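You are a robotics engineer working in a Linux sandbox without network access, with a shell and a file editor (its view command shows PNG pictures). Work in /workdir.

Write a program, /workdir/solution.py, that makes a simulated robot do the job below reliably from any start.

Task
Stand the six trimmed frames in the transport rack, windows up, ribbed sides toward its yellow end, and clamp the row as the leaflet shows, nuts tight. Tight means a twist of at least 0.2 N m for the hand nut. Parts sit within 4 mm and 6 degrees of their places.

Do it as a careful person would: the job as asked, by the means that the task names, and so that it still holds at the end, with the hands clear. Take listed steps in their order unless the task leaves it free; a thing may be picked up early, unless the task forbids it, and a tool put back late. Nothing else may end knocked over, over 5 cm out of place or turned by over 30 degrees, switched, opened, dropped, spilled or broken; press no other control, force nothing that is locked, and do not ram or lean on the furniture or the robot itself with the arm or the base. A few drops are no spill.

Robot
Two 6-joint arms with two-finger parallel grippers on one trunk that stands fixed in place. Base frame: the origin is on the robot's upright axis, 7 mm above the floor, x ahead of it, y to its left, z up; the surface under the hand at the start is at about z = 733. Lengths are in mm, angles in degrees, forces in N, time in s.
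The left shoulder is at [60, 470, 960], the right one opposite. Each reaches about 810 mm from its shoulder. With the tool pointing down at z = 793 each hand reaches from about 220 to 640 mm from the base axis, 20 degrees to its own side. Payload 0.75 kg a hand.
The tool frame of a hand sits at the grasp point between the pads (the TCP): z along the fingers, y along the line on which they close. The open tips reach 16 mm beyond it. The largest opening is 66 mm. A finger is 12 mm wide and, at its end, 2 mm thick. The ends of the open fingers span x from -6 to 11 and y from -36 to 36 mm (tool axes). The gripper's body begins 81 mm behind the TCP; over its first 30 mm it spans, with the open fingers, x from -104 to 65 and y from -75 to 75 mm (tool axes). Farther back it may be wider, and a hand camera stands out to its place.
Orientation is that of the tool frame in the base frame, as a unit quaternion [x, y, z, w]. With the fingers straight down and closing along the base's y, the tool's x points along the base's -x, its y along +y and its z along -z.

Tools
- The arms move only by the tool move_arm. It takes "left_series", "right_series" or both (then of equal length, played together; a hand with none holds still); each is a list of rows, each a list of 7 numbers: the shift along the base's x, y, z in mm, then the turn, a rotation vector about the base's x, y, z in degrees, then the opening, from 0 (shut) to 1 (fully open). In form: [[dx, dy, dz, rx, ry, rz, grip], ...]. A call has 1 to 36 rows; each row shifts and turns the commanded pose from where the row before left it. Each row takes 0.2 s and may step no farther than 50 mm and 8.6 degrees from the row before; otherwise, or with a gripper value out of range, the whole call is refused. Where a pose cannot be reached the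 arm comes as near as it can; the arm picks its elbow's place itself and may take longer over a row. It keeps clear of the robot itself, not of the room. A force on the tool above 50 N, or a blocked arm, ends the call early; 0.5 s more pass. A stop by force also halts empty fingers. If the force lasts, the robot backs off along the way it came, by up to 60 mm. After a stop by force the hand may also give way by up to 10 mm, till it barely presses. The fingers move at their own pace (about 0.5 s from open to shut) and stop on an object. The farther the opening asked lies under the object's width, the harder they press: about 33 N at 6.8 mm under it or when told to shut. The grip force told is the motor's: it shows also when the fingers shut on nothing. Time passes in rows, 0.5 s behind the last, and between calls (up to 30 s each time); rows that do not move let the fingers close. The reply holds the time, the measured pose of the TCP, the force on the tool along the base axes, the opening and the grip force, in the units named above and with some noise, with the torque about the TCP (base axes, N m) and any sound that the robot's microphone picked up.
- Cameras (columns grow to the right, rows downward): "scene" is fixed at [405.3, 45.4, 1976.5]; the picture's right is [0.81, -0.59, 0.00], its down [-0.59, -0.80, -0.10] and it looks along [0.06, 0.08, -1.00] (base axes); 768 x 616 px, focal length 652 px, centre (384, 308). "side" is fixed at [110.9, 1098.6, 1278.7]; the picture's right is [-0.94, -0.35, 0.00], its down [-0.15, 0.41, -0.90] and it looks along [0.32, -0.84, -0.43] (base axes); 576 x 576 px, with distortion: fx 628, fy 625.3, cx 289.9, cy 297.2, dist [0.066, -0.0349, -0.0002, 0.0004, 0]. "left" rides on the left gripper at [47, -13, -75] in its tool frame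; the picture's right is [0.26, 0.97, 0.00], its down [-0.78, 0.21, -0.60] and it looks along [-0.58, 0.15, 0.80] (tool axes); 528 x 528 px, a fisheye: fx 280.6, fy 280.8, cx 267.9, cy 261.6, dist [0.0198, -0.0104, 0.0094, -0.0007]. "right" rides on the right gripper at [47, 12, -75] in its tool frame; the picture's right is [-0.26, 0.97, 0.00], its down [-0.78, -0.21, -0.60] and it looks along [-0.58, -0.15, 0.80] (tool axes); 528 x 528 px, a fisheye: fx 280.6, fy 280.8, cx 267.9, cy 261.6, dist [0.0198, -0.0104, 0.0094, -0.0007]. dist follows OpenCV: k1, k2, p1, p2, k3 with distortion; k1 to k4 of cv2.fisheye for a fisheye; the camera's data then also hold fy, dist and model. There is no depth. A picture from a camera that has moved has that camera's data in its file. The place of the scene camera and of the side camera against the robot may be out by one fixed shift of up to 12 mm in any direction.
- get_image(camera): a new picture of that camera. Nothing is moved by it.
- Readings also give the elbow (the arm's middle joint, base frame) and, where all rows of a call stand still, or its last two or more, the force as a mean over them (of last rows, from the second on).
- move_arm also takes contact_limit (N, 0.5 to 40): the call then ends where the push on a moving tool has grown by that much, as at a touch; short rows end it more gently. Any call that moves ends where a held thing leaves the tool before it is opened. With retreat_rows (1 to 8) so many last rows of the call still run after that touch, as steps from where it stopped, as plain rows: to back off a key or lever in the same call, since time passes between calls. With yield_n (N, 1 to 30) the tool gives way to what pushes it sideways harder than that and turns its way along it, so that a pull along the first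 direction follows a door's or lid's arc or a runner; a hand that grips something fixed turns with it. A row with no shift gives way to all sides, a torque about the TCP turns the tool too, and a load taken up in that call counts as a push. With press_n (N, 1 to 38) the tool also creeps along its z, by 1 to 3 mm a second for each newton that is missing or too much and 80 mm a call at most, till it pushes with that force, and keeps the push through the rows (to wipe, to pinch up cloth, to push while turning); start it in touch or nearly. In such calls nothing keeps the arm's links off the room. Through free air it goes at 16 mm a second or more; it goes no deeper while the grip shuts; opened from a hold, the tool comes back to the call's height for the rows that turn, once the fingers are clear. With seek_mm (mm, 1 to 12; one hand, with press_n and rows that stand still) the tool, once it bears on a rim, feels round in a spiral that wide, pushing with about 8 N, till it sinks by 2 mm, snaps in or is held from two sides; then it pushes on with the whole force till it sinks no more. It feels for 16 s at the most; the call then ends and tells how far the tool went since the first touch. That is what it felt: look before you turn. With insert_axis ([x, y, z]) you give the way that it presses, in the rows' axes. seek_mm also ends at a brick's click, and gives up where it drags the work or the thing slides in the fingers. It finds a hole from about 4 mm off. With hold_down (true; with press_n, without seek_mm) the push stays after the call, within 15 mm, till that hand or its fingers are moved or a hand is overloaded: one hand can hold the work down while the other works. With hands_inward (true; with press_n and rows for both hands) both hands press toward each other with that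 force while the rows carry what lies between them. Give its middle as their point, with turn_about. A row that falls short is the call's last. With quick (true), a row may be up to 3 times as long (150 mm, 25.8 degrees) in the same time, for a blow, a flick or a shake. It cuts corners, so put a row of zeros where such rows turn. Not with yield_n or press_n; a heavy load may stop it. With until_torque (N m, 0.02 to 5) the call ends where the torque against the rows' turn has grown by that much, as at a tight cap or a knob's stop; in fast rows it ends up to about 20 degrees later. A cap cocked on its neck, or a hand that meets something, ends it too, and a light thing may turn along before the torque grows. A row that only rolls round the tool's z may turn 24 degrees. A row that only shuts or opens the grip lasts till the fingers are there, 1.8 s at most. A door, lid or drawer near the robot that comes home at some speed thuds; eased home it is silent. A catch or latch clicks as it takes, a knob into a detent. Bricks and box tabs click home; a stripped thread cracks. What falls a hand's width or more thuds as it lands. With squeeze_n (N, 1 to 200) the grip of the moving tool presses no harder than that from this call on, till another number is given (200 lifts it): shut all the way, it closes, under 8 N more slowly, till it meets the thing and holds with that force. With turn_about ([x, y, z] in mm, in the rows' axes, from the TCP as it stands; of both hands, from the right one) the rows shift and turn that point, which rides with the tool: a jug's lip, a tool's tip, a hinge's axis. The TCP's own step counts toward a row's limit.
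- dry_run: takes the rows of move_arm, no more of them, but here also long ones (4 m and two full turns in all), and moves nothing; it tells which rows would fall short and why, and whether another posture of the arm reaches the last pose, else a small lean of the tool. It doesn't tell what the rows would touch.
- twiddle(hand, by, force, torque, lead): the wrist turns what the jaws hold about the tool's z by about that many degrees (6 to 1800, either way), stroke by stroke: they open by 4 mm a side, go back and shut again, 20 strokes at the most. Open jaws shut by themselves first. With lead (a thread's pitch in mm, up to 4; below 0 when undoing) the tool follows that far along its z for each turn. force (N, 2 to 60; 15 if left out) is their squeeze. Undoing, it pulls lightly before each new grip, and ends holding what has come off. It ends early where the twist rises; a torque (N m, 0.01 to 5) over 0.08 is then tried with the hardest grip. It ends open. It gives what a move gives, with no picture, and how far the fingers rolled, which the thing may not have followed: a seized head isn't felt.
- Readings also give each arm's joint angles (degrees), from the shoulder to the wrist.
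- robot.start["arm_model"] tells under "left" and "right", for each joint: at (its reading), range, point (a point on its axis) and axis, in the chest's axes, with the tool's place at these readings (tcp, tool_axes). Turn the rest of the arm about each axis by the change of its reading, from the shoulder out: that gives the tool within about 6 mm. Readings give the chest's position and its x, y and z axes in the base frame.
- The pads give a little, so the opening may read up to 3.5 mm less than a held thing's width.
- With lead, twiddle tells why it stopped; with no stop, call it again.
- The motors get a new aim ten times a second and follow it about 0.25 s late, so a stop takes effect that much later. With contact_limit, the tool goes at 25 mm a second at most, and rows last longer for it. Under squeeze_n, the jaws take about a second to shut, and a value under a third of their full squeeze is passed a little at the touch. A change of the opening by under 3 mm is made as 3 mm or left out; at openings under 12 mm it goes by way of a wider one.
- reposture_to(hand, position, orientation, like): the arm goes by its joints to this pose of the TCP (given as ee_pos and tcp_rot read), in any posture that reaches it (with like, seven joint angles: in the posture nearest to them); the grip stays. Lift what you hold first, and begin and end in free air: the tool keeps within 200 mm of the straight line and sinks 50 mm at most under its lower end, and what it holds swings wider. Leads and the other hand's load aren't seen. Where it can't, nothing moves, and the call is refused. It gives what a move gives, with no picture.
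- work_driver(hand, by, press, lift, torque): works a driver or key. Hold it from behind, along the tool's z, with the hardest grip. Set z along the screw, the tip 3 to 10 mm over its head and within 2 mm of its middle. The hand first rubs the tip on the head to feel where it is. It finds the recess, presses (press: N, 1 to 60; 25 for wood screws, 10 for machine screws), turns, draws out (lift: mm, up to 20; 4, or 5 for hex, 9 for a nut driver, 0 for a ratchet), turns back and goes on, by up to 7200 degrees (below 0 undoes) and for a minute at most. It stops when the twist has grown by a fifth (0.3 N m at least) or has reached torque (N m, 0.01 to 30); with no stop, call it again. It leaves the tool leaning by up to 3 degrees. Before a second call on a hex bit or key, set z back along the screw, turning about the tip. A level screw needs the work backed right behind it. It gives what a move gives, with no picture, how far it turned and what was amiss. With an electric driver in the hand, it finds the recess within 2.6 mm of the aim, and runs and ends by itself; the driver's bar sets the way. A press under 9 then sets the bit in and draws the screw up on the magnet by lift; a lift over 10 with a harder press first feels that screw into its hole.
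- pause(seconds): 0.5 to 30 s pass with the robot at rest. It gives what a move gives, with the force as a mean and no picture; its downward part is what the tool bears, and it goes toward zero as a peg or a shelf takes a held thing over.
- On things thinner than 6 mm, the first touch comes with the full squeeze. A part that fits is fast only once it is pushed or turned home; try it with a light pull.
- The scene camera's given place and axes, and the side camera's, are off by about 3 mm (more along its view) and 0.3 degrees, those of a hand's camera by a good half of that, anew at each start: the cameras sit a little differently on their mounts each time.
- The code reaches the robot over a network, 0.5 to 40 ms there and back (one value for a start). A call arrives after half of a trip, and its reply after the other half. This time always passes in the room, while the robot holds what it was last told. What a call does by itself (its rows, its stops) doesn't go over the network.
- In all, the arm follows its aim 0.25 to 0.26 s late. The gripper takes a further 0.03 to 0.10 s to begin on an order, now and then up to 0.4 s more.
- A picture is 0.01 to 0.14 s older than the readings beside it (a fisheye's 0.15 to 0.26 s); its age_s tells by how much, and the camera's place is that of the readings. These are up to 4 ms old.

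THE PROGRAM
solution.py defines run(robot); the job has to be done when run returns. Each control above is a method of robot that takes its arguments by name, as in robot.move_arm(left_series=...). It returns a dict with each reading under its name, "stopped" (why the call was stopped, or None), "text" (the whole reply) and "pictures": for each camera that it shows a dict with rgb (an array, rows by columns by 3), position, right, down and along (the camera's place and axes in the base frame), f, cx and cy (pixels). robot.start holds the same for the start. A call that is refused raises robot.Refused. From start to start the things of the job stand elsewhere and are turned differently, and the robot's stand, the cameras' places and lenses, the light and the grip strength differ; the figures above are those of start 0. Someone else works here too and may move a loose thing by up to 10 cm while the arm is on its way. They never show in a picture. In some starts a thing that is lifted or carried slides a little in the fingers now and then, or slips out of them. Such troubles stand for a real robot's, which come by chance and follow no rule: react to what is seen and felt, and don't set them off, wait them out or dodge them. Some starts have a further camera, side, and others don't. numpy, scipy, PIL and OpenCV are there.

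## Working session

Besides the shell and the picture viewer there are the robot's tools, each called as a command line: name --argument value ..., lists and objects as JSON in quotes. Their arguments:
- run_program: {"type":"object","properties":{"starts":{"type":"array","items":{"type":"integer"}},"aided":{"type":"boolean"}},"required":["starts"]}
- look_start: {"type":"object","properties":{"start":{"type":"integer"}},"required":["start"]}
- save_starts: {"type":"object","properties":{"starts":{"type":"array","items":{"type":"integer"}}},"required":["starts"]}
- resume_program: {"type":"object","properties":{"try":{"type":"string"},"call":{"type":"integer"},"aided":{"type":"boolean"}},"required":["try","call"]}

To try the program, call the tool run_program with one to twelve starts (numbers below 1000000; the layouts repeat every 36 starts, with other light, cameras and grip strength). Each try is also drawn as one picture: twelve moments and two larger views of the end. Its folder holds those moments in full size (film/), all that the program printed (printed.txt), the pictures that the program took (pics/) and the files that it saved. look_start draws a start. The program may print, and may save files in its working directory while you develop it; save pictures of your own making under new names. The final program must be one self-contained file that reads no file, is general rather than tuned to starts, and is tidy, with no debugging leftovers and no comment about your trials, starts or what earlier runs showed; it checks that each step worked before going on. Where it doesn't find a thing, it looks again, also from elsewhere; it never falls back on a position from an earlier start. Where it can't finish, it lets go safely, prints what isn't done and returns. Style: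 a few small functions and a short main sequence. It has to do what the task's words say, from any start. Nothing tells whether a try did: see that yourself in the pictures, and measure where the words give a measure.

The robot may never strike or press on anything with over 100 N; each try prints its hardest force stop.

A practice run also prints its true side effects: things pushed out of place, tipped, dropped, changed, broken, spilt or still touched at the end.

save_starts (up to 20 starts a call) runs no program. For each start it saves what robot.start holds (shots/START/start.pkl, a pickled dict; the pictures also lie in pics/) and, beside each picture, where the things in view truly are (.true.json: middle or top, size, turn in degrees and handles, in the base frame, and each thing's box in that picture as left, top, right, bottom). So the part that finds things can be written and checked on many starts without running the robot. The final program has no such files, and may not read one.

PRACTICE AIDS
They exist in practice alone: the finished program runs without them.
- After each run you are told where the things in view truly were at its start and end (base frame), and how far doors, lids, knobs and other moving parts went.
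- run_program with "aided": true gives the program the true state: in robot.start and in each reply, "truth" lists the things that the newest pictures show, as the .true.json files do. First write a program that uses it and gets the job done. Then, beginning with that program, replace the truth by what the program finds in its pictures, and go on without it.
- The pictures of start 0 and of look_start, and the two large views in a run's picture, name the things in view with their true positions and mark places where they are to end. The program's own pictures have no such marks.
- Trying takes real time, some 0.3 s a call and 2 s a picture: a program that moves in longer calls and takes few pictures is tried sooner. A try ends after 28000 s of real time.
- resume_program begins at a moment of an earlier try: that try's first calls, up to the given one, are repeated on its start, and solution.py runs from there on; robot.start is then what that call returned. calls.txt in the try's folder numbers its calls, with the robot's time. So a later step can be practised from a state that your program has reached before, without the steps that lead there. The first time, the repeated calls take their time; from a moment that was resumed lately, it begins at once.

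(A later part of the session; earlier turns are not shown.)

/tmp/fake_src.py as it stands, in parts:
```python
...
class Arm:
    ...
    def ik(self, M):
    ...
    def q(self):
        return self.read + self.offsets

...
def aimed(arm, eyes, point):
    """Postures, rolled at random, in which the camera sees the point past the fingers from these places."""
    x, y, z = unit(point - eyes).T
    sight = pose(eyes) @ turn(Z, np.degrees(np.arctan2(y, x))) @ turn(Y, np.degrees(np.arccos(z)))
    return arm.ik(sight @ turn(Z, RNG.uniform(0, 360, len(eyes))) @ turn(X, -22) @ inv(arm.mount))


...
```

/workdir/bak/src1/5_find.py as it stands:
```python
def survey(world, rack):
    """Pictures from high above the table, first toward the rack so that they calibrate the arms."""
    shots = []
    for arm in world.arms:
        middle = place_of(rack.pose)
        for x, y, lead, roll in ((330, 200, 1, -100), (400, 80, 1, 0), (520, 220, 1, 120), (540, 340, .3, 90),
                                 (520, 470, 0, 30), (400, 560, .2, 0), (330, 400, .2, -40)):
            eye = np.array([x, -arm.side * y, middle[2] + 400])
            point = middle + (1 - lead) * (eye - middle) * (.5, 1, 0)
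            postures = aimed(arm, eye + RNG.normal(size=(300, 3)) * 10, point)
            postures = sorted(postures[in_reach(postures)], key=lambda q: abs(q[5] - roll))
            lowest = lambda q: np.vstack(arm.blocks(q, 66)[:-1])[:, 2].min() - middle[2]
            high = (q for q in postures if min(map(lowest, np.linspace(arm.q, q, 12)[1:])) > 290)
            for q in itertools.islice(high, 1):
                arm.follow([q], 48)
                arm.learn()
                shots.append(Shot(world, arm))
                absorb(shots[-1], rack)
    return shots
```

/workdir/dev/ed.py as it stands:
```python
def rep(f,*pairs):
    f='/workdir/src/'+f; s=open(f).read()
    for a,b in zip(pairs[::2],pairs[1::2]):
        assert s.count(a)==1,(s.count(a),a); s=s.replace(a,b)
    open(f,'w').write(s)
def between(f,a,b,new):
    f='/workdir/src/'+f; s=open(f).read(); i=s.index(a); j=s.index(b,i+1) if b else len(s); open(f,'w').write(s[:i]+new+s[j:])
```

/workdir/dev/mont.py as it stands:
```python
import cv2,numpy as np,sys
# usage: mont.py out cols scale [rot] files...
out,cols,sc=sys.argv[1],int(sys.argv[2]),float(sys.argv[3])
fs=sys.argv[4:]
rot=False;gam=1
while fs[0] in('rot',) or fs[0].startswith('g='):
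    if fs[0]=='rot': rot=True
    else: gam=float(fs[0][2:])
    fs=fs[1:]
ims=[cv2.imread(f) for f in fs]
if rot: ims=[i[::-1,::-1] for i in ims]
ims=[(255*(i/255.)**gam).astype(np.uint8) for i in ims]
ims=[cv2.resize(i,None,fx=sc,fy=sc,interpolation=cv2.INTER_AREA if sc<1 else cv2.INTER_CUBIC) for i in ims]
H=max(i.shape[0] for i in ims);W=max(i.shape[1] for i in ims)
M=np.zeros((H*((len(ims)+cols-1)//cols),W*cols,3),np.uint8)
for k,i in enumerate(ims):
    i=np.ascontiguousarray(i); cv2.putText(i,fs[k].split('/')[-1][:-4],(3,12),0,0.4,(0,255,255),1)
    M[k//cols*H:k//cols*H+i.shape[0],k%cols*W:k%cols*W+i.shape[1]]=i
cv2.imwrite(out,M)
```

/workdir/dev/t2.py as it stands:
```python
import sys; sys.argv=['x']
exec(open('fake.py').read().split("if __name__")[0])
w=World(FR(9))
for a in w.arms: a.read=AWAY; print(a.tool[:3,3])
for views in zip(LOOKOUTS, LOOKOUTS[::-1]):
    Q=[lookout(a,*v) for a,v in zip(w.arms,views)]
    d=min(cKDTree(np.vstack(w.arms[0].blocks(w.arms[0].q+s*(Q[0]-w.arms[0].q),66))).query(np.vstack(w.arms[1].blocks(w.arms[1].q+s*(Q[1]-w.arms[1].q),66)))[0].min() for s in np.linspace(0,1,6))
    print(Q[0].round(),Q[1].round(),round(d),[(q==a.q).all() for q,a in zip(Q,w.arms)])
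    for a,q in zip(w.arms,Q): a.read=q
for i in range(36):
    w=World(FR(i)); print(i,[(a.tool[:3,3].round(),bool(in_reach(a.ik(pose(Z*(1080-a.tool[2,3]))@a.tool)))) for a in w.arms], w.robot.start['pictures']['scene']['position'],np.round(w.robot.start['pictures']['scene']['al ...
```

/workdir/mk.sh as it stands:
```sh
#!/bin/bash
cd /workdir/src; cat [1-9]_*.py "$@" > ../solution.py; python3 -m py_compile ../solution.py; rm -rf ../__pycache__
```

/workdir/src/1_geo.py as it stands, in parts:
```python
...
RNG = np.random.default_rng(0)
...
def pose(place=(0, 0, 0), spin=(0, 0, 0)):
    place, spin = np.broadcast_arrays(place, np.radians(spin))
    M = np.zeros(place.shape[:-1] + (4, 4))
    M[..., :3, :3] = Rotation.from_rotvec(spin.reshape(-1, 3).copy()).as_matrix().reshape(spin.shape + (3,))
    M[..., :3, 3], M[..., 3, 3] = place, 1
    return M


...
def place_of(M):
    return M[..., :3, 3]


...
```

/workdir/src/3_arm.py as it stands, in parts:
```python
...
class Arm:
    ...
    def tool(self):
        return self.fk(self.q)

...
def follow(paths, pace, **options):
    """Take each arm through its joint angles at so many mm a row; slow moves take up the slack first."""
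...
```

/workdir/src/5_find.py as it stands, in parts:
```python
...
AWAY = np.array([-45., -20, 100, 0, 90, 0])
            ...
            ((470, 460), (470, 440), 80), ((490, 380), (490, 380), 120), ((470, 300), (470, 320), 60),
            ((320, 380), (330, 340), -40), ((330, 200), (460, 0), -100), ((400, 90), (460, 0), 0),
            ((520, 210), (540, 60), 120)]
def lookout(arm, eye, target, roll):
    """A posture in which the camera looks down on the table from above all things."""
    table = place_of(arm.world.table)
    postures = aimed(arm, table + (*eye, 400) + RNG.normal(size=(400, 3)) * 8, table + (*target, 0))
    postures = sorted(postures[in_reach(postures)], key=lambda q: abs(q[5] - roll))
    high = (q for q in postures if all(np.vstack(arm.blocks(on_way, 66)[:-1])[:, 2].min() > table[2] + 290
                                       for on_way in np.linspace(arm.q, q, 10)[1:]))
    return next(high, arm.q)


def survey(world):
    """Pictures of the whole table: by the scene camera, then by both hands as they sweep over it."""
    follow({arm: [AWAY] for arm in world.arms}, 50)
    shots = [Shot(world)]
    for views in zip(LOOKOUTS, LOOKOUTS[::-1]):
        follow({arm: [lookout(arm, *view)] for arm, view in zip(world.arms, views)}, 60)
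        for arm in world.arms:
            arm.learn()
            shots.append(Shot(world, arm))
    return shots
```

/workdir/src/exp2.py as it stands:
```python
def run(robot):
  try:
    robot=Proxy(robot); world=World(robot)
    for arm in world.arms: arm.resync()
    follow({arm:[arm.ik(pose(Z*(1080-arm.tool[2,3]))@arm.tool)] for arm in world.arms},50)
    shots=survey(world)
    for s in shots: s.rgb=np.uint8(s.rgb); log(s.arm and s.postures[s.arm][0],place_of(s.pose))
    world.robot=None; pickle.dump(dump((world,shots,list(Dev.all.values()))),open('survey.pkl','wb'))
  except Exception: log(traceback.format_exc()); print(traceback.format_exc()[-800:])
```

View /workdir/start0/pics/000_scene.png

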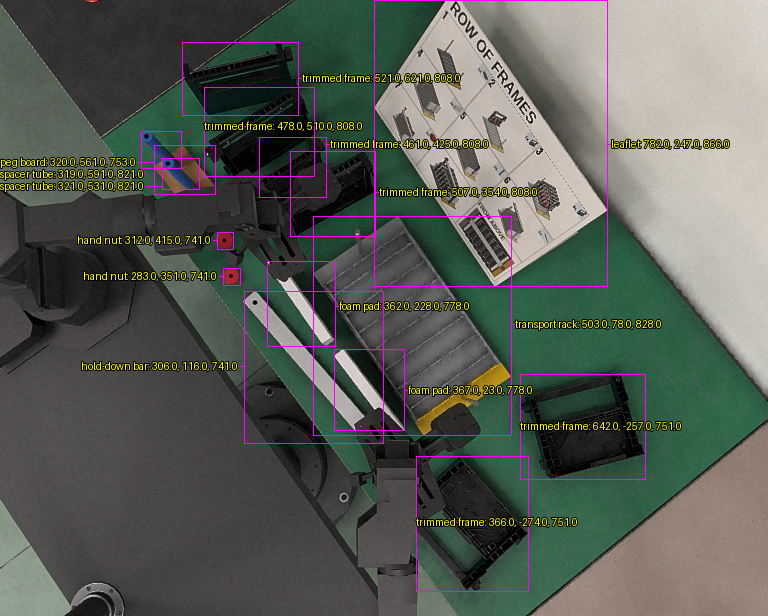

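View /workdir/start0/pics/000_side.png

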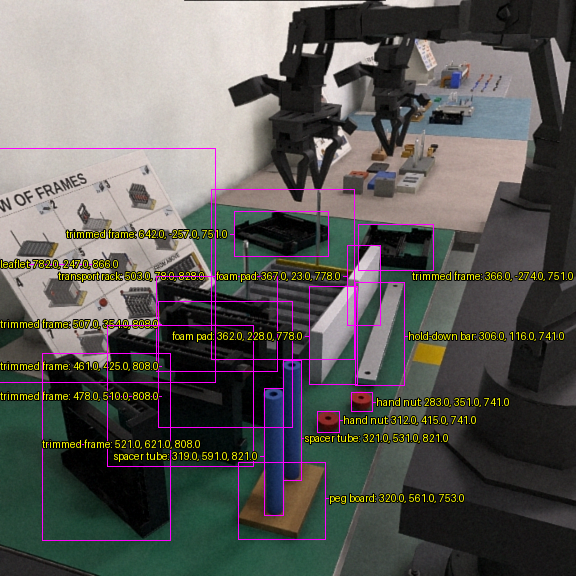

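```bash
cd /workdir; cat dev/exp_nut.py; cat dev/summ.txt | head -80; ls runs; nproc; free -g; df -h /workdir
```

```text
NUT_HOME, PITCH = 186, 1.25

def longest_stroke(arm, nut):
    """Tool poses around the nut's middle along the longest clockwise turn that the arm can make."""
    space, best = Space(arm, nut), []
    home = place_of(nut.carrier.pose @ pose([*nut.local[:2, 3], NUT_HOME]))
    for hold in GRASPS["nut"][0]:
        ring, stroke = pose(2 * Z) @ turn(Z, -np.arange(0, 720, 8)) @ hold, []
        low, high = (arm.ik(pose(home + height * Z) @ ring) for height in (0, 12))
        usable = in_reach(low) & in_reach(high) & (abs(low - np.roll(low, 1, 0)).max(1) < 25)
        for tool, q, fine in zip(ring, low, usable) if usable.sum() > 2 * len(best) else ():
            stroke = stroke + [tool] if fine and space.clearance(q, 46) > 1 and space.clear_body(q) else []
            best = max(best, stroke, key=len)
    return np.array(best)

def nut_truth(arm,tag='',pic=True):
    r=Dev.reply
    if pic: Shot(arm.world,arm)
    t=min((t for t in Dev.truth if t['name']=='hand nut'),key=lambda t:-t['centre'][2])
    log(tag,pic and list({k:v for k,v in t.items() if k not in('box','name','size','foot_top_z')}.values()),[t['yaw'] for t in Dev.truth if 'rack' in t['name']],'miss',arm.read-arm.wanted,'lag',spin_of(arm.fk(arm.read)@inv(arm.fk(arm.wanted)))[2].round(2),'open',arm.opening,'T',arm.torque[2])
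def run(robot):
  try:
    robot=Proxy(robot)
    world=undump(RESUME); world.robot=robot; Dev.calls=int(RESUME.split('ck')[-1][:-4])
    world.depends_on=world.height; rack=world.all('rack')[0]
    for a in world.arms: a.depends_on=a.joint_error
    for t in world.things: t.shape=SHAPES[t.kind]; t.depends_on=np.r_[t.error,t.carrier.depends_on]
    for t in world.things:
        if t.seat is not None and t.kind!='nut': t.put(t.pose,rack,IN_RACK)
    arm=world.arms[0]; nut=arm.held; seat=seats_of(rack)[11][1]
    seat.local=seat.local@turn(Z,spin_of(inv(seat.pose)@nut.pose)[2])
    arm.glide(pose(15*Z)@arm.tool); arm.learn()
    nut.put(arm.tool@nut.local,arm,[1.5,1.5,1.5,1,1,1])
    arm.glide(arm.tool@pose(-22*X)); arm.learn()
    absorb(Shot(world,arm),nut); log(world.state[nut.error])
    arm.settle(above(arm,seat,12),within=2)
    arm.settle(above(arm,seat,6),place_of(inv(hold_of(arm)))[None],.4); nut_truth(arm,'hover')
    arm.glide(above(arm,seat,-8),4); nut_truth(arm,'down more')
    for r in (1.2,2.4):
        if Dev.truth and max(t['centre'][2] for t in Dev.truth if t['name']=='hand nut')<942: break
        arm.follow(arm.ik(pose(r*turn(Z,np.arange(0,361,45))[:,:3,0])@above(arm,seat,-7)),4); nut_truth(arm,('ring',r))
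    c=place_of(nut.pose); about=lambda a: pose(c)@turn(Z,a)@pose(-c)
    arm.glide(about(-50)@above(arm,seat,-7),30); nut_truth(arm,50)
    arm.grip(46); nut.put(seat.pose,rack,[.1,.1,1,0,0,0]); arm.held=None
    travel(arm.other,PARKED)
    stroke=longest_stroke(arm,nut); log(len(stroke),stroke[0],[place_of(inv(rack.pose)@t.pose) for t in world.things if t.carrier is rack])
    arm.glide(pose(30*Z)@arm.tool); travel(arm,arm.ik(pose(place_of(nut.pose)+30*Z)@stroke[0]))
    for k in range(14):
        rack.doubt(1.5,.5); absorb(Shot(world,arm),nut)
        c=place_of(nut.pose); h=(inv(rack.pose)@nut.pose)[2,3]-NUT_HOME; log('height',h)
        arm.settle(pose(c)@stroke[0],within=1.2); arm.grip(0)
        P=arm.ik(pose(c-np.outer(np.arange(len(stroke)),Z)*PITCH/45)@stroke)
        if h>2.2:
            try: arm.follow(P,40,until_torque=.3)
            except Trouble as e: log(e); break
            nut_truth(arm,('stroke',k),False)
        else:
            for i,q in enumerate(P):
                if i%3 and arm.torque[2]<.14: continue
                arm.follow([q],40); nut_truth(arm,('slow',i),abs(arm.torque[2])>.15)
                n=globals().get('N',0)+(arm.torque[2]>.3); globals()['N']=n
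                if n>5: break
            if n>5: break
        nut.local=pose(-Z*len(P)*PITCH/45)@nut.local
        arm.grip(46); arm.follow(arm.ik(pose(c+4*Z)@stroke[::3][::-1]),100); arm.learn()
    arm.grip(46)
  except Exception: log(traceback.format_exc()); print(traceback.format_exc()[-800:])
RESUME="/workdir/runs/012_start9/ck396.pkl"
== 0 ['scene', 'right', 'left', 'side'] [394.2, 286.6, 1036.4] [346.8, -70.3, 1027.2] scene [ 405.3   45.4 1976.5] 652.3 (616, 768, 3) side [ 110.9 1098.6 1278.7]
   foam pad [20.0, 176.0, 90.0] (362,228,778 y-1 t0) (367,23,778 y1 t0)
   hand nut [30.0, 30.0, 16.0] (283,351,741 y-136 t0) (312,415,741 y14 t0)
   hold-down bar [370.0, 30.0, 16.0] (306,116,741 y-85 t0)
   leaflet [420.0, 193.0, 265.0] (782,247,866 y-93 t0)
   peg board [110.0, 70.0, 40.0] (320,561,753 y-88 t0)
   spacer tube [20.0, 20.0, 156.0] (319,591,821 y-88 t0) (321,531,821 y-88 t0)
   transport rack [370.0, 196.0, 190.0] (503,78,828 y-92 t0)
   trimmed frame [190.0, 150.0, 36.0] (507,354,808 y-6 t90) (461,425,808 y177 t90) (478,510,808 y-3 t90) (521,621,808 y157 t90) (366,-274,751 y96 t0) (642,-257,751 y-22 t0)
== 1 ['scene', 'right', 'left', 'side'] [372.8, 190.1, 1001.5] [277.6, -82.5, 1067.5] scene [ 168.7   49.2 1924.7] 699.6 (616, 768, 3) side [  14.9 1268.7 1365.6]
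   foam pad  (280,139,782 y12 t0) (338,-49,782 y-4 t0)
   hand nut  (218,254,745 y105 t0) (342,239,745 y112 t0)
   hold-down bar  (244,37,745 y-83 t0)
   leaflet [420.0, 193.0, 265.0] (750,84,870 y-83 t0)
   peg board  (245,419,757 y-59 t0)
   spacer tube  (230,444,826 y-59 t0) (261,393,826 y-59 t0)
   transport rack [370.0, 196.0, 190.0] (516,12,832 y-74 t0)
   trimmed frame  (480,289,812 y4 t90) (438,353,812 y-168 t90) (414,426,812 y12 t90) (428,511,812 y-174 t90) (405,-390,755 y99 t0) (677,-321,755 y-160 t0)
== 2 ['scene', 'right', 'left', 'side'] [378.7, 178.2, 996.2] [390.8, -148.3, 964.0] scene [ 659.1   77.8 1950.2] 610.9 (616, 768, 3) side [ 138.   961.8 1086.9]
   foam pad  (414,172,793 y-5 t0) (426,-113,793 y-4 t0)
   hand nut  (348,264,756 y-101 t0) (452,455,756 y-87 t0)
   hold-down bar  (338,-8,756 y-97 t0)
   peg board  (368,377,768 y-89 t0)
   spacer tube  (368,407,837 y-89 t0) (369,347,837 y-89 t0)
   transport rack [370.0, 196.0, 190.0] (578,-31,843 y-91 t0)
   trimmed frame  (556,228,823 y-9 t90) (574,309,823 y178 t90) (557,376,823 y-5 t90) (655,468,823 y-176 t90) (426,-354,766 y-84 t0) (654,-419,766 y-168 t0)
== 3 ['scene', 'right', 'left', 'side'] [381.1, 172.8, 988.6] [359.1, -213.3, 1052.8] scene [ 216.3 -107.2 1945.7] 661.8 (616, 768, 3) side [ 294.1  955.3 1261.6]
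   foam pad  (356,55,776 y5 t0) (353,-178,776 y-1 t0)
   hand nut  (296,191,739 y105 t0) (659,185,739 y-116 t0)
   hold-down bar  (293,-36,739 y-93 t0)
   peg board  (307,325,751 y-82 t0)
   spacer tube  (303,354,819 y-82 t0) (311,295,819 y-82 t0)
   transport rack [370.0, 196.0, 190.0] (537,-63,826 y104 t0)
   trimmed frame  (501,191,806 y-2 t90) (538,262,806 y-178 t90) (542,329,806 y-3 t90) (469,426,806 y-171 t90) (327,-406,749 y-83 t0) (657,-432,749 y152 t0)
== 4 ['scene', 'right', 'left', 'side'] [326.4, 718.9, 1052.5] [275.8, -90.1, 1073.5] scene [ 200.5   74.4 1983.3] 765.5 (616, 768, 3) side [-207.7 1779.9 1243.7]
   foam pad  (426,110,781 y-14 t0) (373,-117,781 y-12 t0)
   hand nut  (376,222,744 y170 t0) (647,472,744 y-150 t0)
   hold-down bar  (335,-16,744 y-101 t0)
   red knob  (607,814,746 y-102 t0)
   spacer tube  (450,360,824 y-107 t0) (432,303,824 y-107 t0)
   transport rack [370.0, 196.0, 190.0] (532,-22,831 y-103 t0)
   trimmed frame  (584,194,811 y-11 t90) (644,259,811 y165 t90) (616,337,811 y-13 t90) (639,391,811 y167 t90) (313,-322,754 y-96 t0) (530,-388,754 y-64 t0)
== 5 ['scene', 'right', 'left', 'side'] [327.1, 137.8, 1036.9] [274.3, -95.0, 1068.8] scene [ 228.4  366.2 1881.3] 554.2 (616, 768, 3) side [  -42.9 -1292.4  1125.8]
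   foam pad  (370,109,790 y-2 t0) (352,-93,790 y-10 t0)
   hand nut  (346,449,753 y49 t0) (445,521,753 y-84 t0)
   hold-down bar  (290,-24,753 y-95 t0)
   peg board  (355,285,765 y-97 t0)
   spacer tube  (359,315,833 y-97 t0) (351,255,833 y-97 t0)
   transport rack [370.0, 196.0, 190.0] (512,-42,840 y-90 t0)
   trimmed frame  (566,200,820 y8 t90) (541,278,820 y177 t90) (528,356,820 y-2 t90) (533,421,820 y176 t90) (321,-434,763 y-96 t0) (596,-381,763 y-140 t0)
== 6 ['scene', 'right', 'left', 'side'] [308.7, 173.2, 1084.9] [350.1, -51.9, 997.7] scene [ 509.3 -185.2 2316.9] 684.4 (616, 768, 3) side [ 261.  1074.7 1251.8]
   foam pad  (424,148,793 y-11 t0) (398,-76,793 y0 t0)
   hand nut  (426,453,756 y133 t0) (503,585,756 y-81 t0)
   hold-down bar  (346,-7,756 y-93 t0)
   peg board  (409,352,768 y-85 t0)
   spacer tube  (406,382,836 y-85 t0) (411,322,836 y-85 t0)
   transport rack [370.0, 196.0, 190.0] (573,42,843 y-97 t0)
   trimmed frame  (578,286,823 y-2 t90) (574,346,823 y175 t90) (578,415,823 y-4 t90) (612,478,823 y180 t90) (415,-326,766 y83 t0) (690,-316,766 y-72 t0)
== 7 ['scene', 'right', 'left', 'side'] [314.9, 729.8, 1032.9] [334.4, -117.1, 1009.3] scene [ 195.6  120.7 1979.4] 777.3 (616, 768, 3) side [ -60.6 1027.5 1178.6]
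   foam pad  (401,101,781 y-3 t0) (409,-116,781 y-15 t0)
   hand nut  (464,356,744 y158 t0) (348,224,744 y120 t0)
   hold-down bar  (322,-20,744 y77 t0)
   red knob  (524,825,746 y-97 t0)
   spacer tube  (394,369,824 y-98 t0) (385,310,824 y-98 t0)
   transport rack [370.0, 196.0, 190.0] (570,-23,831 y-99 t0)
   trimmed frame  (558,209,811 y-11 t90) (613,275,811 y170 t90) (664,332,811 y-6 t90) (644,412,811 y161 t90) (326,-382,754 y91 t0) (575,-379,754 y11 t0)
   white cog  (634,817,746 y-97 t180)
== 8 ['scene', 'right', 'left', 'side'] [315.8, 726.9, 992.7] [378.1, -178.0, 1002.8] scene [ 323.4 -206.1 1935.1] 663.5 (616, 768, 3) side [  69.  -843.1 1166.4]
   foam pad  (460,102,776 y0 t0) (460,-108,776 y0 t0)
   hand nut  (417,253,739 y-46 t0) (433,491,739 y-40 t0)
   hold-down bar  (397,-49,739 y-96 t0)
   red knob  (499,851,741 y-90 t0)
   spacer tube  (445,381,820 y-89 t0) (446,321,820 y-89 t0)
   transport rack [370.0, 196.0, 190.0] (585,-24,826 y-90 t0)
   trimmed frame  (620,214,806 y-8 t90) (630,298,806 y179 t90) (620,377,806 y-1 t90) (645,464,806 y-179 t90) (454,-392,749 y82 t0) (666,-350,749 y83 t0)
   white cog  (609,856,741 y-90 t0)
== 9 ['scene', 'right', 'left', 'side'] [299.5, 189.7, 1089.8] [284.2, -57.7, 1057.3] scene [ 542.    79.5 1958. ] 651.2 (616, 768, 3) side [  248.5 -1226.2  1372.3]
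   foam pad  (304,118,790 y14 t0) (362,-74,790 y6 t0)
   hand nut  (222,283,753 y9 t0) (330,343,753 y-173 t0)
   hold-down bar  (271,16,753 y-80 t0)
003_start4
004_start0
005_start0
005_start4
005_start9
006_start4
007_start9
008_start0
008_start4
008_start9
009_start9
010_start9
011_start9
012_start9
013_start9
014_start9
015_start9
016_start9
017_start9
018_start9
019_start9
020_start9
2
               total        used        free      shared  buff/cache   available
Mem:               3           0           3           0           0           3
Swap:              0           0           0
Filesystem      Size  Used Avail Use% Mounted on
/dev/vda        252G  2.1G   80G   3% /
```

```bash
cd /workdir/src; PYTHONPATH=../dev python3 - <<'E'
from ed import *
rep('5_find.py','''((400, 90), (460, 0), 0),''','''((400, 130), (460, 20), 0),''',
'''    table = place_of(arm.world.table)
    postures = aimed(arm, table + (*eye, 400) + RNG.normal(size=(400, 3)) * 8, table + (*target, 0))
''','''    table, side = place_of(arm.world.table), np.array([1, -arm.side, 1])
    postures = aimed(arm, table + side * (*eye, 400) + RNG.normal(size=(400, 3)) * 8, table + side * (*target, 0))
''','''    follow({arm: [AWAY] for arm in world.arms}, 50)
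''','''    follow({arm: [np.r_[arm.q[0], AWAY[1:]], AWAY] for arm in world.arms}, 50)
''')
rep('exp2.py','''    follow({arm:[arm.ik(pose(Z*(1080-arm.tool[2,3]))@arm.tool)] for arm in world.arms},50)
''','')
E
cd ../dev; sed -i '/^for i in range(36)/,$d' t2.py; python3 t2.py
```

```text
[ 260.45  670.45 1117.7 ]
[ 260.45 -670.45 1117.7 ]
[-11.   0.  89.   0. 105. -60.] [ 21.  18.  71.  28.  71. 120.] 630 [np.False_, np.False_]
[-24.  31.  48.  13. 116.   9.] [39. 33. 44. 13. 99.  5.] 593 [np.False_, np.False_]
[-21.  30.  49.  20. 114.  40.] [  55.   -8.  103.  -16.   55. -100.] 548 [np.False_, np.False_]
[-10.   4.  88.  17.  86.  80.] [ 21.  -3.  94.   0. 100. -38.] 588 [np.False_, np.False_]
[  3.   4.  85.  12.  81. 120.] [ 13.  19.  64.  11. 100.  59.] 644 [np.False_, np.False_]
[13. 17. 69. 11. 97. 60.] [  4.   2.  89.  11.  77. 119.] 626 [np.False_, np.False_]
[ 24.  -5.  97.  -2.  97. -40.] [-11.   5.  88.  18.  86.  79.] 637 [np.False_, np.False_]
[ 57.  -7. 100. -17.  59. -96.] [-18.  29.  52.  17. 111.  40.] 571 [np.False_, np.False_]
[ 42.  36.  37.   9. 103.   0.] [-24.  31.  49.  13. 116.  13.] 524 [np.False_, np.False_]
[ 21.  14.  78.  28.  66. 119.] [-14.  -5.  96.   2. 101. -59.] 570 [np.False_, np.False_]
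```

```bash
cd /workdir; ./mk.sh hook.py exp2.py
```

```text
(no output)
```

run_program --starts '[0,1,2,3,4,5]' --aided true

```text
start 0: the program ran to its end; ended at 37 s after 34 calls; force stops 0; side effects: none; picture: runs/021_start0/film.png
truly, at the start (base frame, mm): transport rack middle [503.0, 78.0, 828.0], turned -92.0 degrees; trimmed frame middle [507.0, 354.0, 808.0], turned -6.0 degrees; trimmed frame middle [461.0, 425.0, 808.0], turned 177.0 degrees; trimmed frame middle [478.0, 510.0, 808.0], turned -3.0 degrees; trimmed frame middle [521.0, 621.0, 808.0], turned 157.0 degrees; trimmed frame middle [366.0, -274.0, 751.0], turned 96.0 degrees; trimmed frame middle [642.0, -257.0, 751.0], turned -22.0 degrees; foam pad middle [362.0, 228.0, 778.0], turned -1.0 degrees; spacer tube middle [319.0, 591.0, 821.0], turned -88.0 degrees; foam pad middle [367.0, 23.0, 778.0], turned 1.0 degrees; spacer tube middle [321.0, 531.0, 821.0], turned -88.0 degrees; hold-down bar middle [306.0, 116.0, 741.0], turned -85.0 degrees; hand nut middle [283.0, 351.0, 741.0], turned -136.0 degrees; hand nut middle [312.0, 415.0, 741.0], turned 14.0 degrees; peg board middle [320.0, 561.0, 753.0], turned -88.0 degrees; leaflet middle [782.0, 247.0, 866.0], turned -93.0 degrees
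truly, at the end (base frame, mm): transport rack middle [503.0, 78.0, 828.0], turned -92.0 degrees; trimmed frame middle [507.0, 354.0, 808.0], turned -6.0 degrees; trimmed frame middle [461.0, 425.0, 808.0], turned 177.0 degrees; trimmed frame middle [478.0, 510.0, 808.0], turned -3.0 degrees; trimmed frame middle [521.0, 621.0, 808.0], turned 157.0 degrees; trimmed frame middle [366.0, -274.0, 751.0], turned 96.0 degrees; trimmed frame middle [642.0, -257.0, 751.0], turned -22.0 degrees; foam pad middle [362.0, 228.0, 778.0], turned -1.0 degrees; spacer tube middle [319.0, 591.0, 821.0], turned -88.0 degrees; foam pad middle [367.0, 23.0, 778.0], turned 1.0 degrees; spacer tube middle [321.0, 531.0, 821.0], turned -88.0 degrees; hold-down bar middle [306.0, 116.0, 741.0], turned -85.0 degrees; hand nut middle [283.0, 351.0, 741.0], turned -136.0 degrees; hand nut middle [312.0, 415.0, 741.0], turned 14.0 degrees; leaflet middle [782.0, 247.0, 866.0], turned -93.0 degrees; spacer block middle [499.0, -713.0, 759.0], turned -89.0 degrees

start 1: the program ran to its end; ended at 36 s after 34 calls; force stops 0; side effects: none; picture: runs/021_start1/film.png
truly, at the start (base frame, mm): transport rack middle [516.0, 12.0, 832.0], turned -74.0 degrees; trimmed frame middle [480.0, 289.0, 812.0], turned 4.0 degrees; trimmed frame middle [438.0, 353.0, 812.0], turned -168.0 degrees; trimmed frame middle [414.0, 426.0, 812.0], turned 12.0 degrees; trimmed frame middle [428.0, 511.0, 812.0], turned -174.0 degrees; trimmed frame middle [405.0, -390.0, 755.0], turned 99.0 degrees; trimmed frame middle [677.0, -321.0, 755.0], turned -160.0 degrees; foam pad middle [280.0, 139.0, 782.0], turned 12.0 degrees; spacer tube middle [230.0, 444.0, 826.0], turned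 -59.0 degrees; foam pad middle [338.0, -49.0, 782.0], turned -4.0 degrees; spacer tube middle [261.0, 393.0, 826.0], turned -59.0 degrees; hold-down bar middle [244.0, 37.0, 745.0], turned -83.0 degrees; hand nut middle [218.0, 254.0, 745.0], turned 105.0 degrees; hand nut middle [342.0, 239.0, 745.0], turned 112.0 degrees; peg board middle [245.0, 419.0, 757.0], turned -59.0 degrees; leaflet middle [750.0, 84.0, 870.0], turned -83.0 degrees
truly, at the end (base frame, mm): transport rack middle [516.0, 12.0, 832.0], turned -74.0 degrees; trimmed frame middle [480.0, 289.0, 812.0], turned 4.0 degrees; trimmed frame middle [438.0, 353.0, 812.0], turned -168.0 degrees; trimmed frame middle [414.0, 426.0, 812.0], turned 12.0 degrees; trimmed frame middle [428.0, 511.0, 812.0], turned -174.0 degrees; trimmed frame middle [405.0, -390.0, 755.0], turned 99.0 degrees; trimmed frame middle [677.0, -321.0, 755.0], turned -160.0 degrees; foam pad middle [280.0, 139.0, 782.0], turned 12.0 degrees; spacer tube middle [230.0, 444.0, 826.0], turned -59.0 degrees; foam pad middle [338.0, -49.0, 782.0], turned -4.0 degrees; spacer tube middle [261.0, 393.0, 826.0], turned -59.0 degrees; hold-down bar middle [244.0, 37.0, 745.0], turned -83.0 degrees; hand nut middle [218.0, 254.0, 745.0], turned 105.0 degrees; hand nut middle [342.0, 239.0, 745.0], turned 112.0 degrees; leaflet middle [750.0, 84.0, 870.0], turned -83.0 degrees; spacer block middle [557.0, -788.0, 763.0], turned -82.0 degrees

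start 2: the program ran to its end; ended at 36 s after 34 calls; force stops 0; side effects: none; picture: runs/021_start2/film.png
truly, at the start (base frame, mm): transport rack middle [578.0, -31.0, 843.0], turned -91.0 degrees; trimmed frame middle [556.0, 228.0, 823.0], turned -9.0 degrees; trimmed frame middle [574.0, 309.0, 823.0], turned 178.0 degrees; trimmed frame middle [557.0, 376.0, 823.0], turned -5.0 degrees; trimmed frame middle [655.0, 468.0, 823.0], turned -176.0 degrees; trimmed frame middle [426.0, -354.0, 766.0], turned -84.0 degrees; trimmed frame middle [654.0, -419.0, 766.0], turned -168.0 degrees; foam pad middle [414.0, 172.0, 793.0], turned -5.0 degrees; spacer tube middle [368.0, 407.0, 837.0], turned -89.0 degrees; foam pad middle [426.0, -113.0, 793.0], turned -4.0 degrees; spacer tube middle [369.0, 347.0, 837.0], turned -89.0 degrees; hold-down bar middle [338.0, -8.0, 756.0], turned -97.0 degrees; hand nut middle [348.0, 264.0, 756.0], turned -101.0 degrees; hand nut middle [452.0, 455.0, 756.0], turned -87.0 degrees; peg board middle [368.0, 377.0, 768.0], turned -89.0 degrees
truly, at the end (base frame, mm): transport rack middle [578.0, -31.0, 843.0], turned -91.0 degrees; trimmed frame middle [556.0, 228.0, 823.0], turned -9.0 degrees; trimmed frame middle [574.0, 309.0, 823.0], turned 178.0 degrees; trimmed frame middle [557.0, 376.0, 823.0], turned -5.0 degrees; trimmed frame middle [655.0, 468.0, 823.0], turned -176.0 degrees; trimmed frame middle [426.0, -354.0, 766.0], turned -84.0 degrees; trimmed frame middle [654.0, -419.0, 766.0], turned -168.0 degrees; foam pad middle [414.0, 172.0, 793.0], turned -5.0 degrees; spacer tube middle [368.0, 407.0, 837.0], turned -89.0 degrees; foam pad middle [426.0, -113.0, 793.0],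 turned -4.0 degrees; spacer tube middle [369.0, 347.0, 837.0], turned -89.0 degrees; hold-down bar middle [338.0, -8.0, 756.0], turned -97.0 degrees; hand nut middle [348.0, 264.0, 756.0], turned -101.0 degrees; hand nut middle [452.0, 455.0, 756.0], turned -87.0 degrees; peg board middle [368.0, 377.0, 768.0], turned -89.0 degrees; leaflet middle [815.0, -11.0, 881.0], turned -92.0 degrees

start 3: the program ran to its end; ended at 36 s after 34 calls; force stops 0; side effects: none; picture: runs/021_start3/film.png
truly, at the start (base frame, mm): transport rack middle [537.0, -63.0, 826.0], turned 104.0 degrees; trimmed frame middle [501.0, 191.0, 806.0], turned -2.0 degrees; trimmed frame middle [538.0, 262.0, 806.0], turned -178.0 degrees; trimmed frame middle [542.0, 329.0, 806.0], turned -3.0 degrees; trimmed frame middle [469.0, 426.0, 806.0], turned -171.0 degrees; trimmed frame middle [327.0, -406.0, 749.0], turned -83.0 degrees; trimmed frame middle [657.0, -432.0, 749.0], turned 152.0 degrees; foam pad middle [356.0, 55.0, 776.0], turned 5.0 degrees; spacer tube middle [303.0, 354.0, 819.0], turned -82.0 degrees; foam pad middle [353.0, -178.0, 776.0], turned -1.0 degrees; spacer tube middle [311.0, 295.0, 819.0], turned -82.0 degrees; hold-down bar middle [293.0, -36.0, 739.0], turned -93.0 degrees; hand nut middle [296.0, 191.0, 739.0], turned 105.0 degrees; hand nut middle [659.0, 185.0, 739.0], turned -116.0 degrees; peg board middle [307.0, 325.0, 751.0], turned -82.0 degrees
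truly, at the end (base frame, mm): transport rack middle [537.0, -63.0, 826.0], turned 104.0 degrees; trimmed frame middle [501.0, 191.0, 806.0], turned -2.0 degrees; trimmed frame middle [538.0, 262.0, 806.0], turned -178.0 degrees; trimmed frame middle [542.0, 329.0, 806.0], turned -3.0 degrees; trimmed frame middle [469.0, 426.0, 806.0], turned -171.0 degrees; trimmed frame middle [327.0, -406.0, 749.0], turned -83.0 degrees; trimmed frame middle [657.0, -432.0, 749.0], turned 152.0 degrees; foam pad middle [356.0, 55.0, 776.0], turned 5.0 degrees; spacer tube middle [303.0, 354.0, 819.0], turned -82.0 degrees; foam pad middle [353.0, -178.0, 776.0], turned -1.0 degrees; spacer tube middle [311.0, 295.0, 819.0], turned -82.0 degrees; hold-down bar middle [293.0, -36.0, 739.0], turned -93.0 degrees; hand nut middle [296.0, 191.0, 739.0], turned 105.0 degrees; hand nut middle [659.0, 185.0, 739.0], turned -116.0 degrees; peg board middle [307.0, 325.0, 751.0], turned -82.0 degrees

start 4: the program ran to its end; ended at 37 s after 34 calls; force stops 0; side effects: none; picture: runs/021_start4/film.png
truly, at the start (base frame, mm): transport rack middle [532.0, -22.0, 831.0], turned -103.0 degrees; trimmed frame middle [584.0, 194.0, 811.0], turned -11.0 degrees; trimmed frame middle [644.0, 259.0, 811.0], turned 165.0 degrees; trimmed frame middle [616.0, 337.0, 811.0], turned -13.0 degrees; trimmed frame middle [639.0, 391.0, 811.0], turned 167.0 degrees; trimmed frame middle [313.0, -322.0, 754.0], turned -96.0 degrees; trimmed frame middle [530.0, -388.0, 754.0], turned -64.0 degrees; foam pad middle [426.0, 110.0, 781.0], turned -14.0 degrees; spacer tube middle [450.0, 360.0, 824.0], turned -107.0 degrees; foam pad middle [373.0, -117.0, 781.0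], turned -12.0 degrees; spacer tube middle [432.0, 303.0, 824.0], turned -107.0 degrees; hold-down bar middle [335.0, -16.0, 744.0], turned -101.0 degrees; hand nut middle [376.0, 222.0, 744.0], turned 170.0 degrees; hand nut middle [647.0, 472.0, 744.0], turned -150.0 degrees; red knob middle [607.0, 814.0, 746.0], turned -102.0 degrees
truly, at the end (base frame, mm): transport rack middle [532.0, -22.0, 831.0], turned -103.0 degrees; trimmed frame middle [584.0, 194.0, 811.0], turned -11.0 degrees; trimmed frame middle [644.0, 259.0, 811.0], turned 165.0 degrees; trimmed frame middle [616.0, 337.0, 811.0], turned -13.0 degrees; trimmed frame middle [639.0, 391.0, 811.0], turned 167.0 degrees; trimmed frame middle [313.0, -322.0, 754.0], turned -96.0 degrees; trimmed frame middle [530.0, -388.0, 754.0], turned -64.0 degrees; foam pad middle [426.0, 110.0, 781.0], turned -14.0 degrees; spacer tube middle [450.0, 360.0, 824.0], turned -107.0 degrees; foam pad middle [373.0, -117.0, 781.0], turned -12.0 degrees; spacer tube middle [432.0, 303.0, 824.0], turned -107.0 degrees; hold-down bar middle [335.0, -16.0, 744.0], turned -101.0 degrees; hand nut middle [376.0, 222.0, 744.0], turned 170.0 degrees; hand nut middle [647.0, 472.0, 744.0], turned -150.0 degrees; peg board middle [441.0, 331.0, 756.0], turned -107.0 degrees; spacer block middle [336.0, -864.0, 762.0], turned -102.0 degrees

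start 5: the program ran to its end; ended at 37 s after 34 calls; force stops 0; side effects: none; picture: runs/021_start5/film.png
truly, at the start (base frame, mm): transport rack middle [512.0, -42.0, 840.0], turned -90.0 degrees; trimmed frame middle [566.0, 200.0, 820.0], turned 8.0 degrees; trimmed frame middle [541.0, 278.0, 820.0], turned 177.0 degrees; trimmed frame middle [528.0, 356.0, 820.0], turned -2.0 degrees; trimmed frame middle [533.0, 421.0, 820.0], turned 176.0 degrees; trimmed frame middle [321.0, -434.0, 763.0], turned -96.0 degrees; trimmed frame middle [596.0, -381.0, 763.0], turned -140.0 degrees; foam pad middle [370.0, 109.0, 790.0], turned -2.0 degrees; spacer tube middle [359.0, 315.0, 833.0], turned -97.0 degrees; foam pad middle [352.0, -93.0, 790.0], turned -10.0 degrees; spacer tube middle [351.0, 255.0, 833.0], turned -97.0 degrees; hold-down bar middle [290.0, -24.0, 753.0], turned -95.0 degrees; hand nut middle [346.0, 449.0, 753.0], turned 49.0 degrees; hand nut middle [445.0, 521.0, 753.0], turned -84.0 degrees; peg board middle [355.0, 285.0, 765.0], turned -97.0 degrees
truly, at the end (base frame, mm): transport rack middle [512.0, -42.0, 840.0], turned -90.0 degrees; trimmed frame middle [566.0, 200.0, 820.0], turned 8.0 degrees; trimmed frame middle [541.0, 278.0, 820.0], turned 177.0 degrees; trimmed frame middle [528.0, 356.0, 820.0], turned -2.0 degrees; trimmed frame middle [533.0, 421.0, 820.0], turned 176.0 degrees; trimmed frame middle [321.0, -434.0, 763.0], turned -96.0 degrees; trimmed frame middle [596.0, -381.0, 763.0], turned -140.0 degrees; foam pad middle [370.0, 109.0, 790.0], turned -2.0 degrees; spacer tube middle [359.0, 315.0, 833.0], turned -97.0 degrees; foam pad middle [352.0, -93.0, 790.0], turned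 -10.0 degrees; spacer tube middle [351.0, 255.0, 833.0], turned -97.0 degrees; hold-down bar middle [290.0, -24.0, 753.0], turned -95.0 degrees; hand nut middle [346.0, 449.0, 753.0], turned 49.0 degrees; hand nut middle [445.0, 521.0, 753.0], turned -84.0 degrees; peg board middle [355.0, 285.0, 765.0], turned -97.0 degrees; leaflet middle [806.0, 9.0, 878.0], turned -94.0 degrees
```

```bash
cd /workdir; ls runs | tail -7; cat runs/021_start0/log.txt
```

```text
020_start9
021_start0
021_start1
021_start2
021_start3
021_start4
021_start5
[34 37s 34/35] None [ 405.3   45.4 1976.5]
[34 37s 34/35] [-11.46   0.37  89.24   0.35 104.83 -60.26] [ 344.14  560.84 1149.29]
[34 37s 34/35] [ 21.24  18.64  70.97  27.96  70.59 120.3 ] [ 522.43 -204.89 1149.99]
[34 37s 34/35] [-24.33  30.84  48.38  12.54 116.13   8.35] [ 462.13  607.88 1140.86]
[34 37s 34/35] [38.82 32.7  43.55 12.72 99.33  4.14] [ 397.27 -145.59 1129.99]
[34 37s 34/35] [-21.04  30.05  49.2   20.03 113.34  40.14] [ 496.89  559.25 1149.47]
[34 37s 34/35] [  55.06   -8.39  102.73  -15.66   55.62 -100.06] [ 335.67 -206.33 1149.43]
[34 37s 34/35] [-10.15   4.93  87.07  17.27  86.11  80.43] [ 464.03  458.46 1138.52]
[34 37s 34/35] [ 21.11  -2.94  93.99   0.26  99.31 -38.59] [ 325.73 -387.24 1142.42]
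[34 37s 34/35] [  2.79   3.73  84.39  12.07  81.65 120.27] [ 492.02  391.96 1158.24]
[34 37s 34/35] [ 13.55  19.23  63.77  11.53 100.88  59.14] [ 461.78 -301.37 1148.36]
[34 37s 34/35] [13.33 16.46 69.29 11.34 96.71 60.17] [ 456.53  303.99 1140.38]
[34 37s 34/35] [  3.99   2.34  89.57  10.85  77.01 119.4 ] [ 484.52 -385.06 1140.  ]
[34 37s 34/35] [ 24.01  -4.48  97.06  -1.78  97.01 -39.64] [ 316.79  380.23 1135.15]
[34 37s 34/35] [-10.34   4.74  87.55  17.54  85.93  79.66] [ 461.54 -458.41 1137.86]
[34 37s 34/35] [ 57.05  -6.86  99.48 -17.22  58.68 -95.6 ] [ 329.95  197.3  1156.25]
[34 37s 34/35] [-17.82  28.79  51.85  17.16 110.98  40.06] [ 498.31 -537.73 1142.72]
[34 37s 34/35] [ 42.31  36.29  36.87   8.44 102.81   0.04] [ 390.6   128.36 1128.81]
[34 37s 34/35] [-24.37  30.72  48.51  13.27 115.53  12.94] [ 465.04 -605.05 1141.54]
[34 37s 34/35] [ 21.33  14.26  78.09  28.73  65.98 119.27] [ 507.68  212.1  1149.01]
[34 37s 34/35] [-13.8   -4.87  95.56   1.5  101.16 -59.47] [ 318.83 -565.15 1144.66]
```

```bash
cd /workdir; ls runs/021_start4/pics | head -70 | tr '\n' ' '; python3 dev/mont.py dev/m.png 4 0.75 $(ls runs/021_start4/pics/*_left.png | tail -10) $(ls runs/021_start4/pics/*_right.png | tail -6 | head -2)
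```

```text
000_left.json 000_left.png 000_right.json 000_right.png 000_scene.json 000_scene.png 000_side.json 000_side.png 005_scene.json 005_scene.png 007_left.json 007_left.png 008_right.json 008_right.png 011_left.json 011_left.png 012_right.json 012_right.png 014_left.json 014_left.png 015_right.json 015_right.png 018_left.json 018_left.png 019_right.json 019_right.png 021_left.json 021_left.png 022_right.json 022_right.png 024_left.json 024_left.png 025_right.json 025_right.png 028_left.json 028_left.png 029_right.json 029_right.png 031_left.json 031_left.png 032_right.json 032_right.png 035_left.json 035_left.png 036_right.json 036_right.png 038_left.json 038_left.png 039_right.json 039_right.png 
```

View /workdir/dev/m.png

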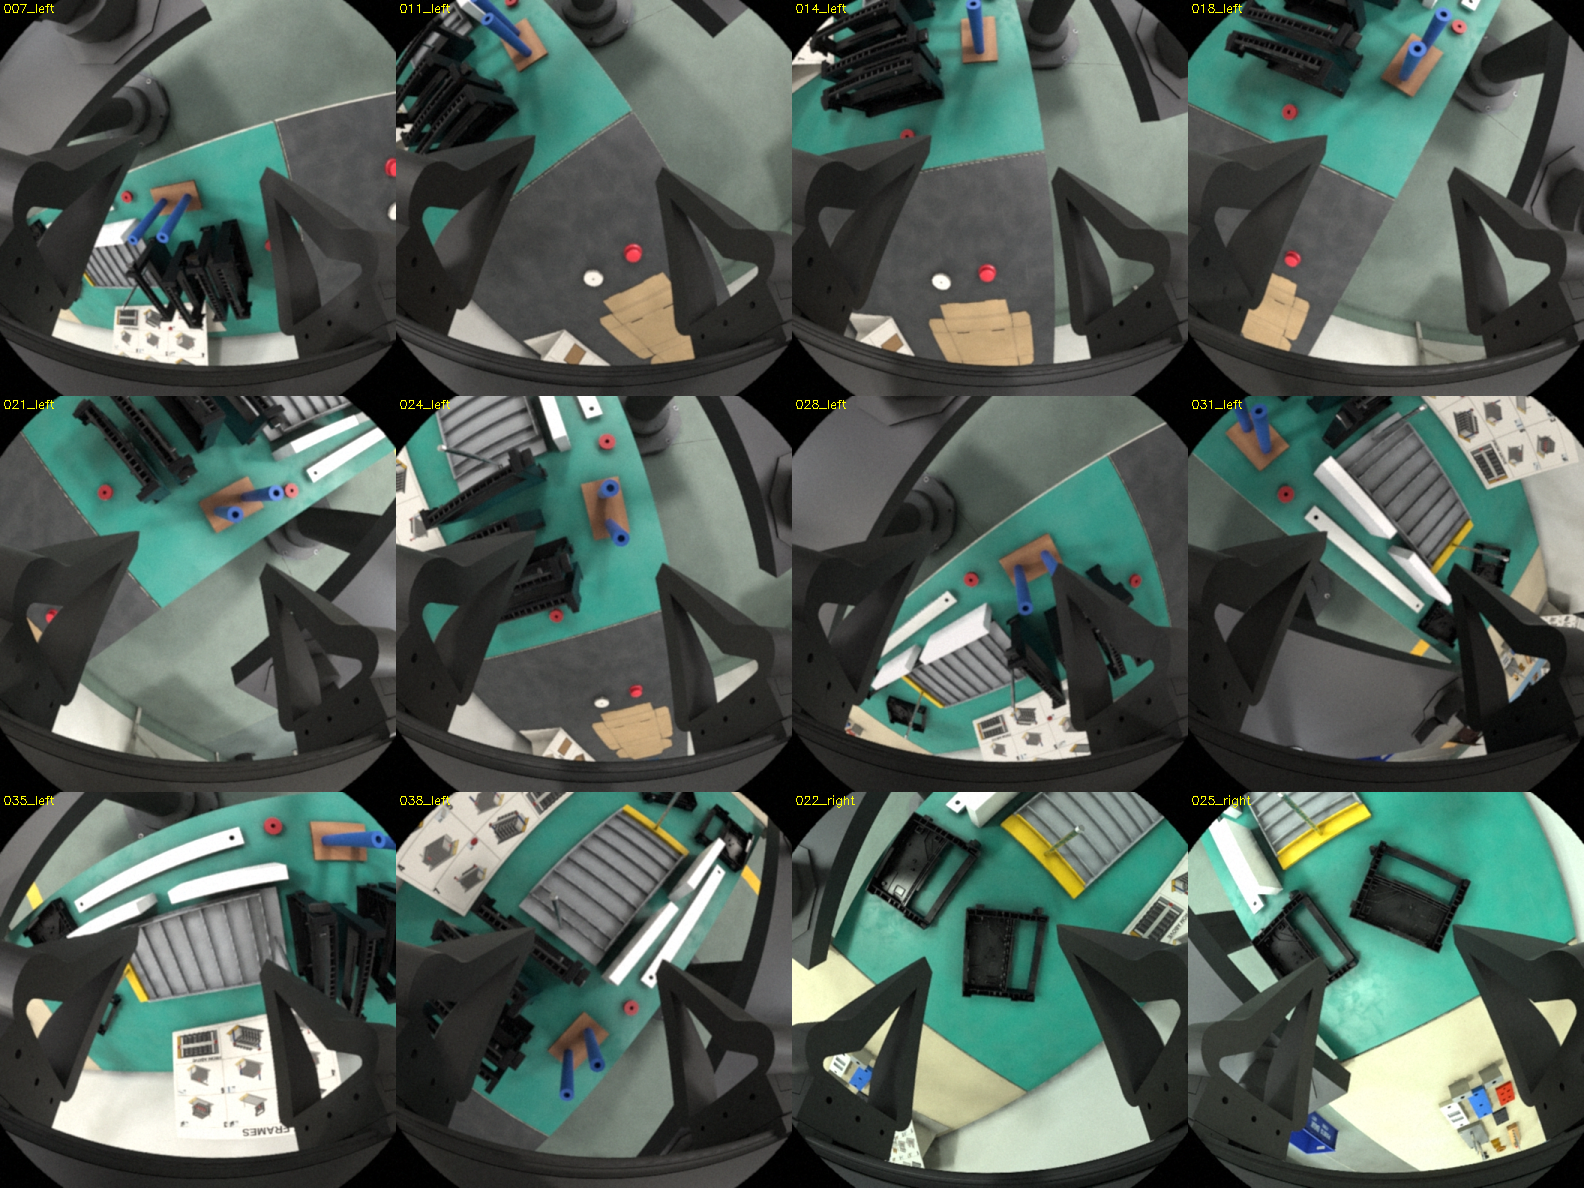

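```bash
cd /workdir; python3 - <<'E'
import cv2,numpy as np,glob
ims=[]
for i in range(36):
    im=cv2.resize(cv2.imread(glob.glob(f'shots/{i}/pics/*scene.png')[0]),(300,240),interpolation=cv2.INTER_AREA); cv2.putText(im,str(i),(3,18),0,.7,(0,255,255),2); ims.append(im)
cv2.imwrite('dev/m.png',np.vstack([np.hstack(ims[r*6:r*6+6]) for r in range(6)]))
E
```

```text
(no output)
```

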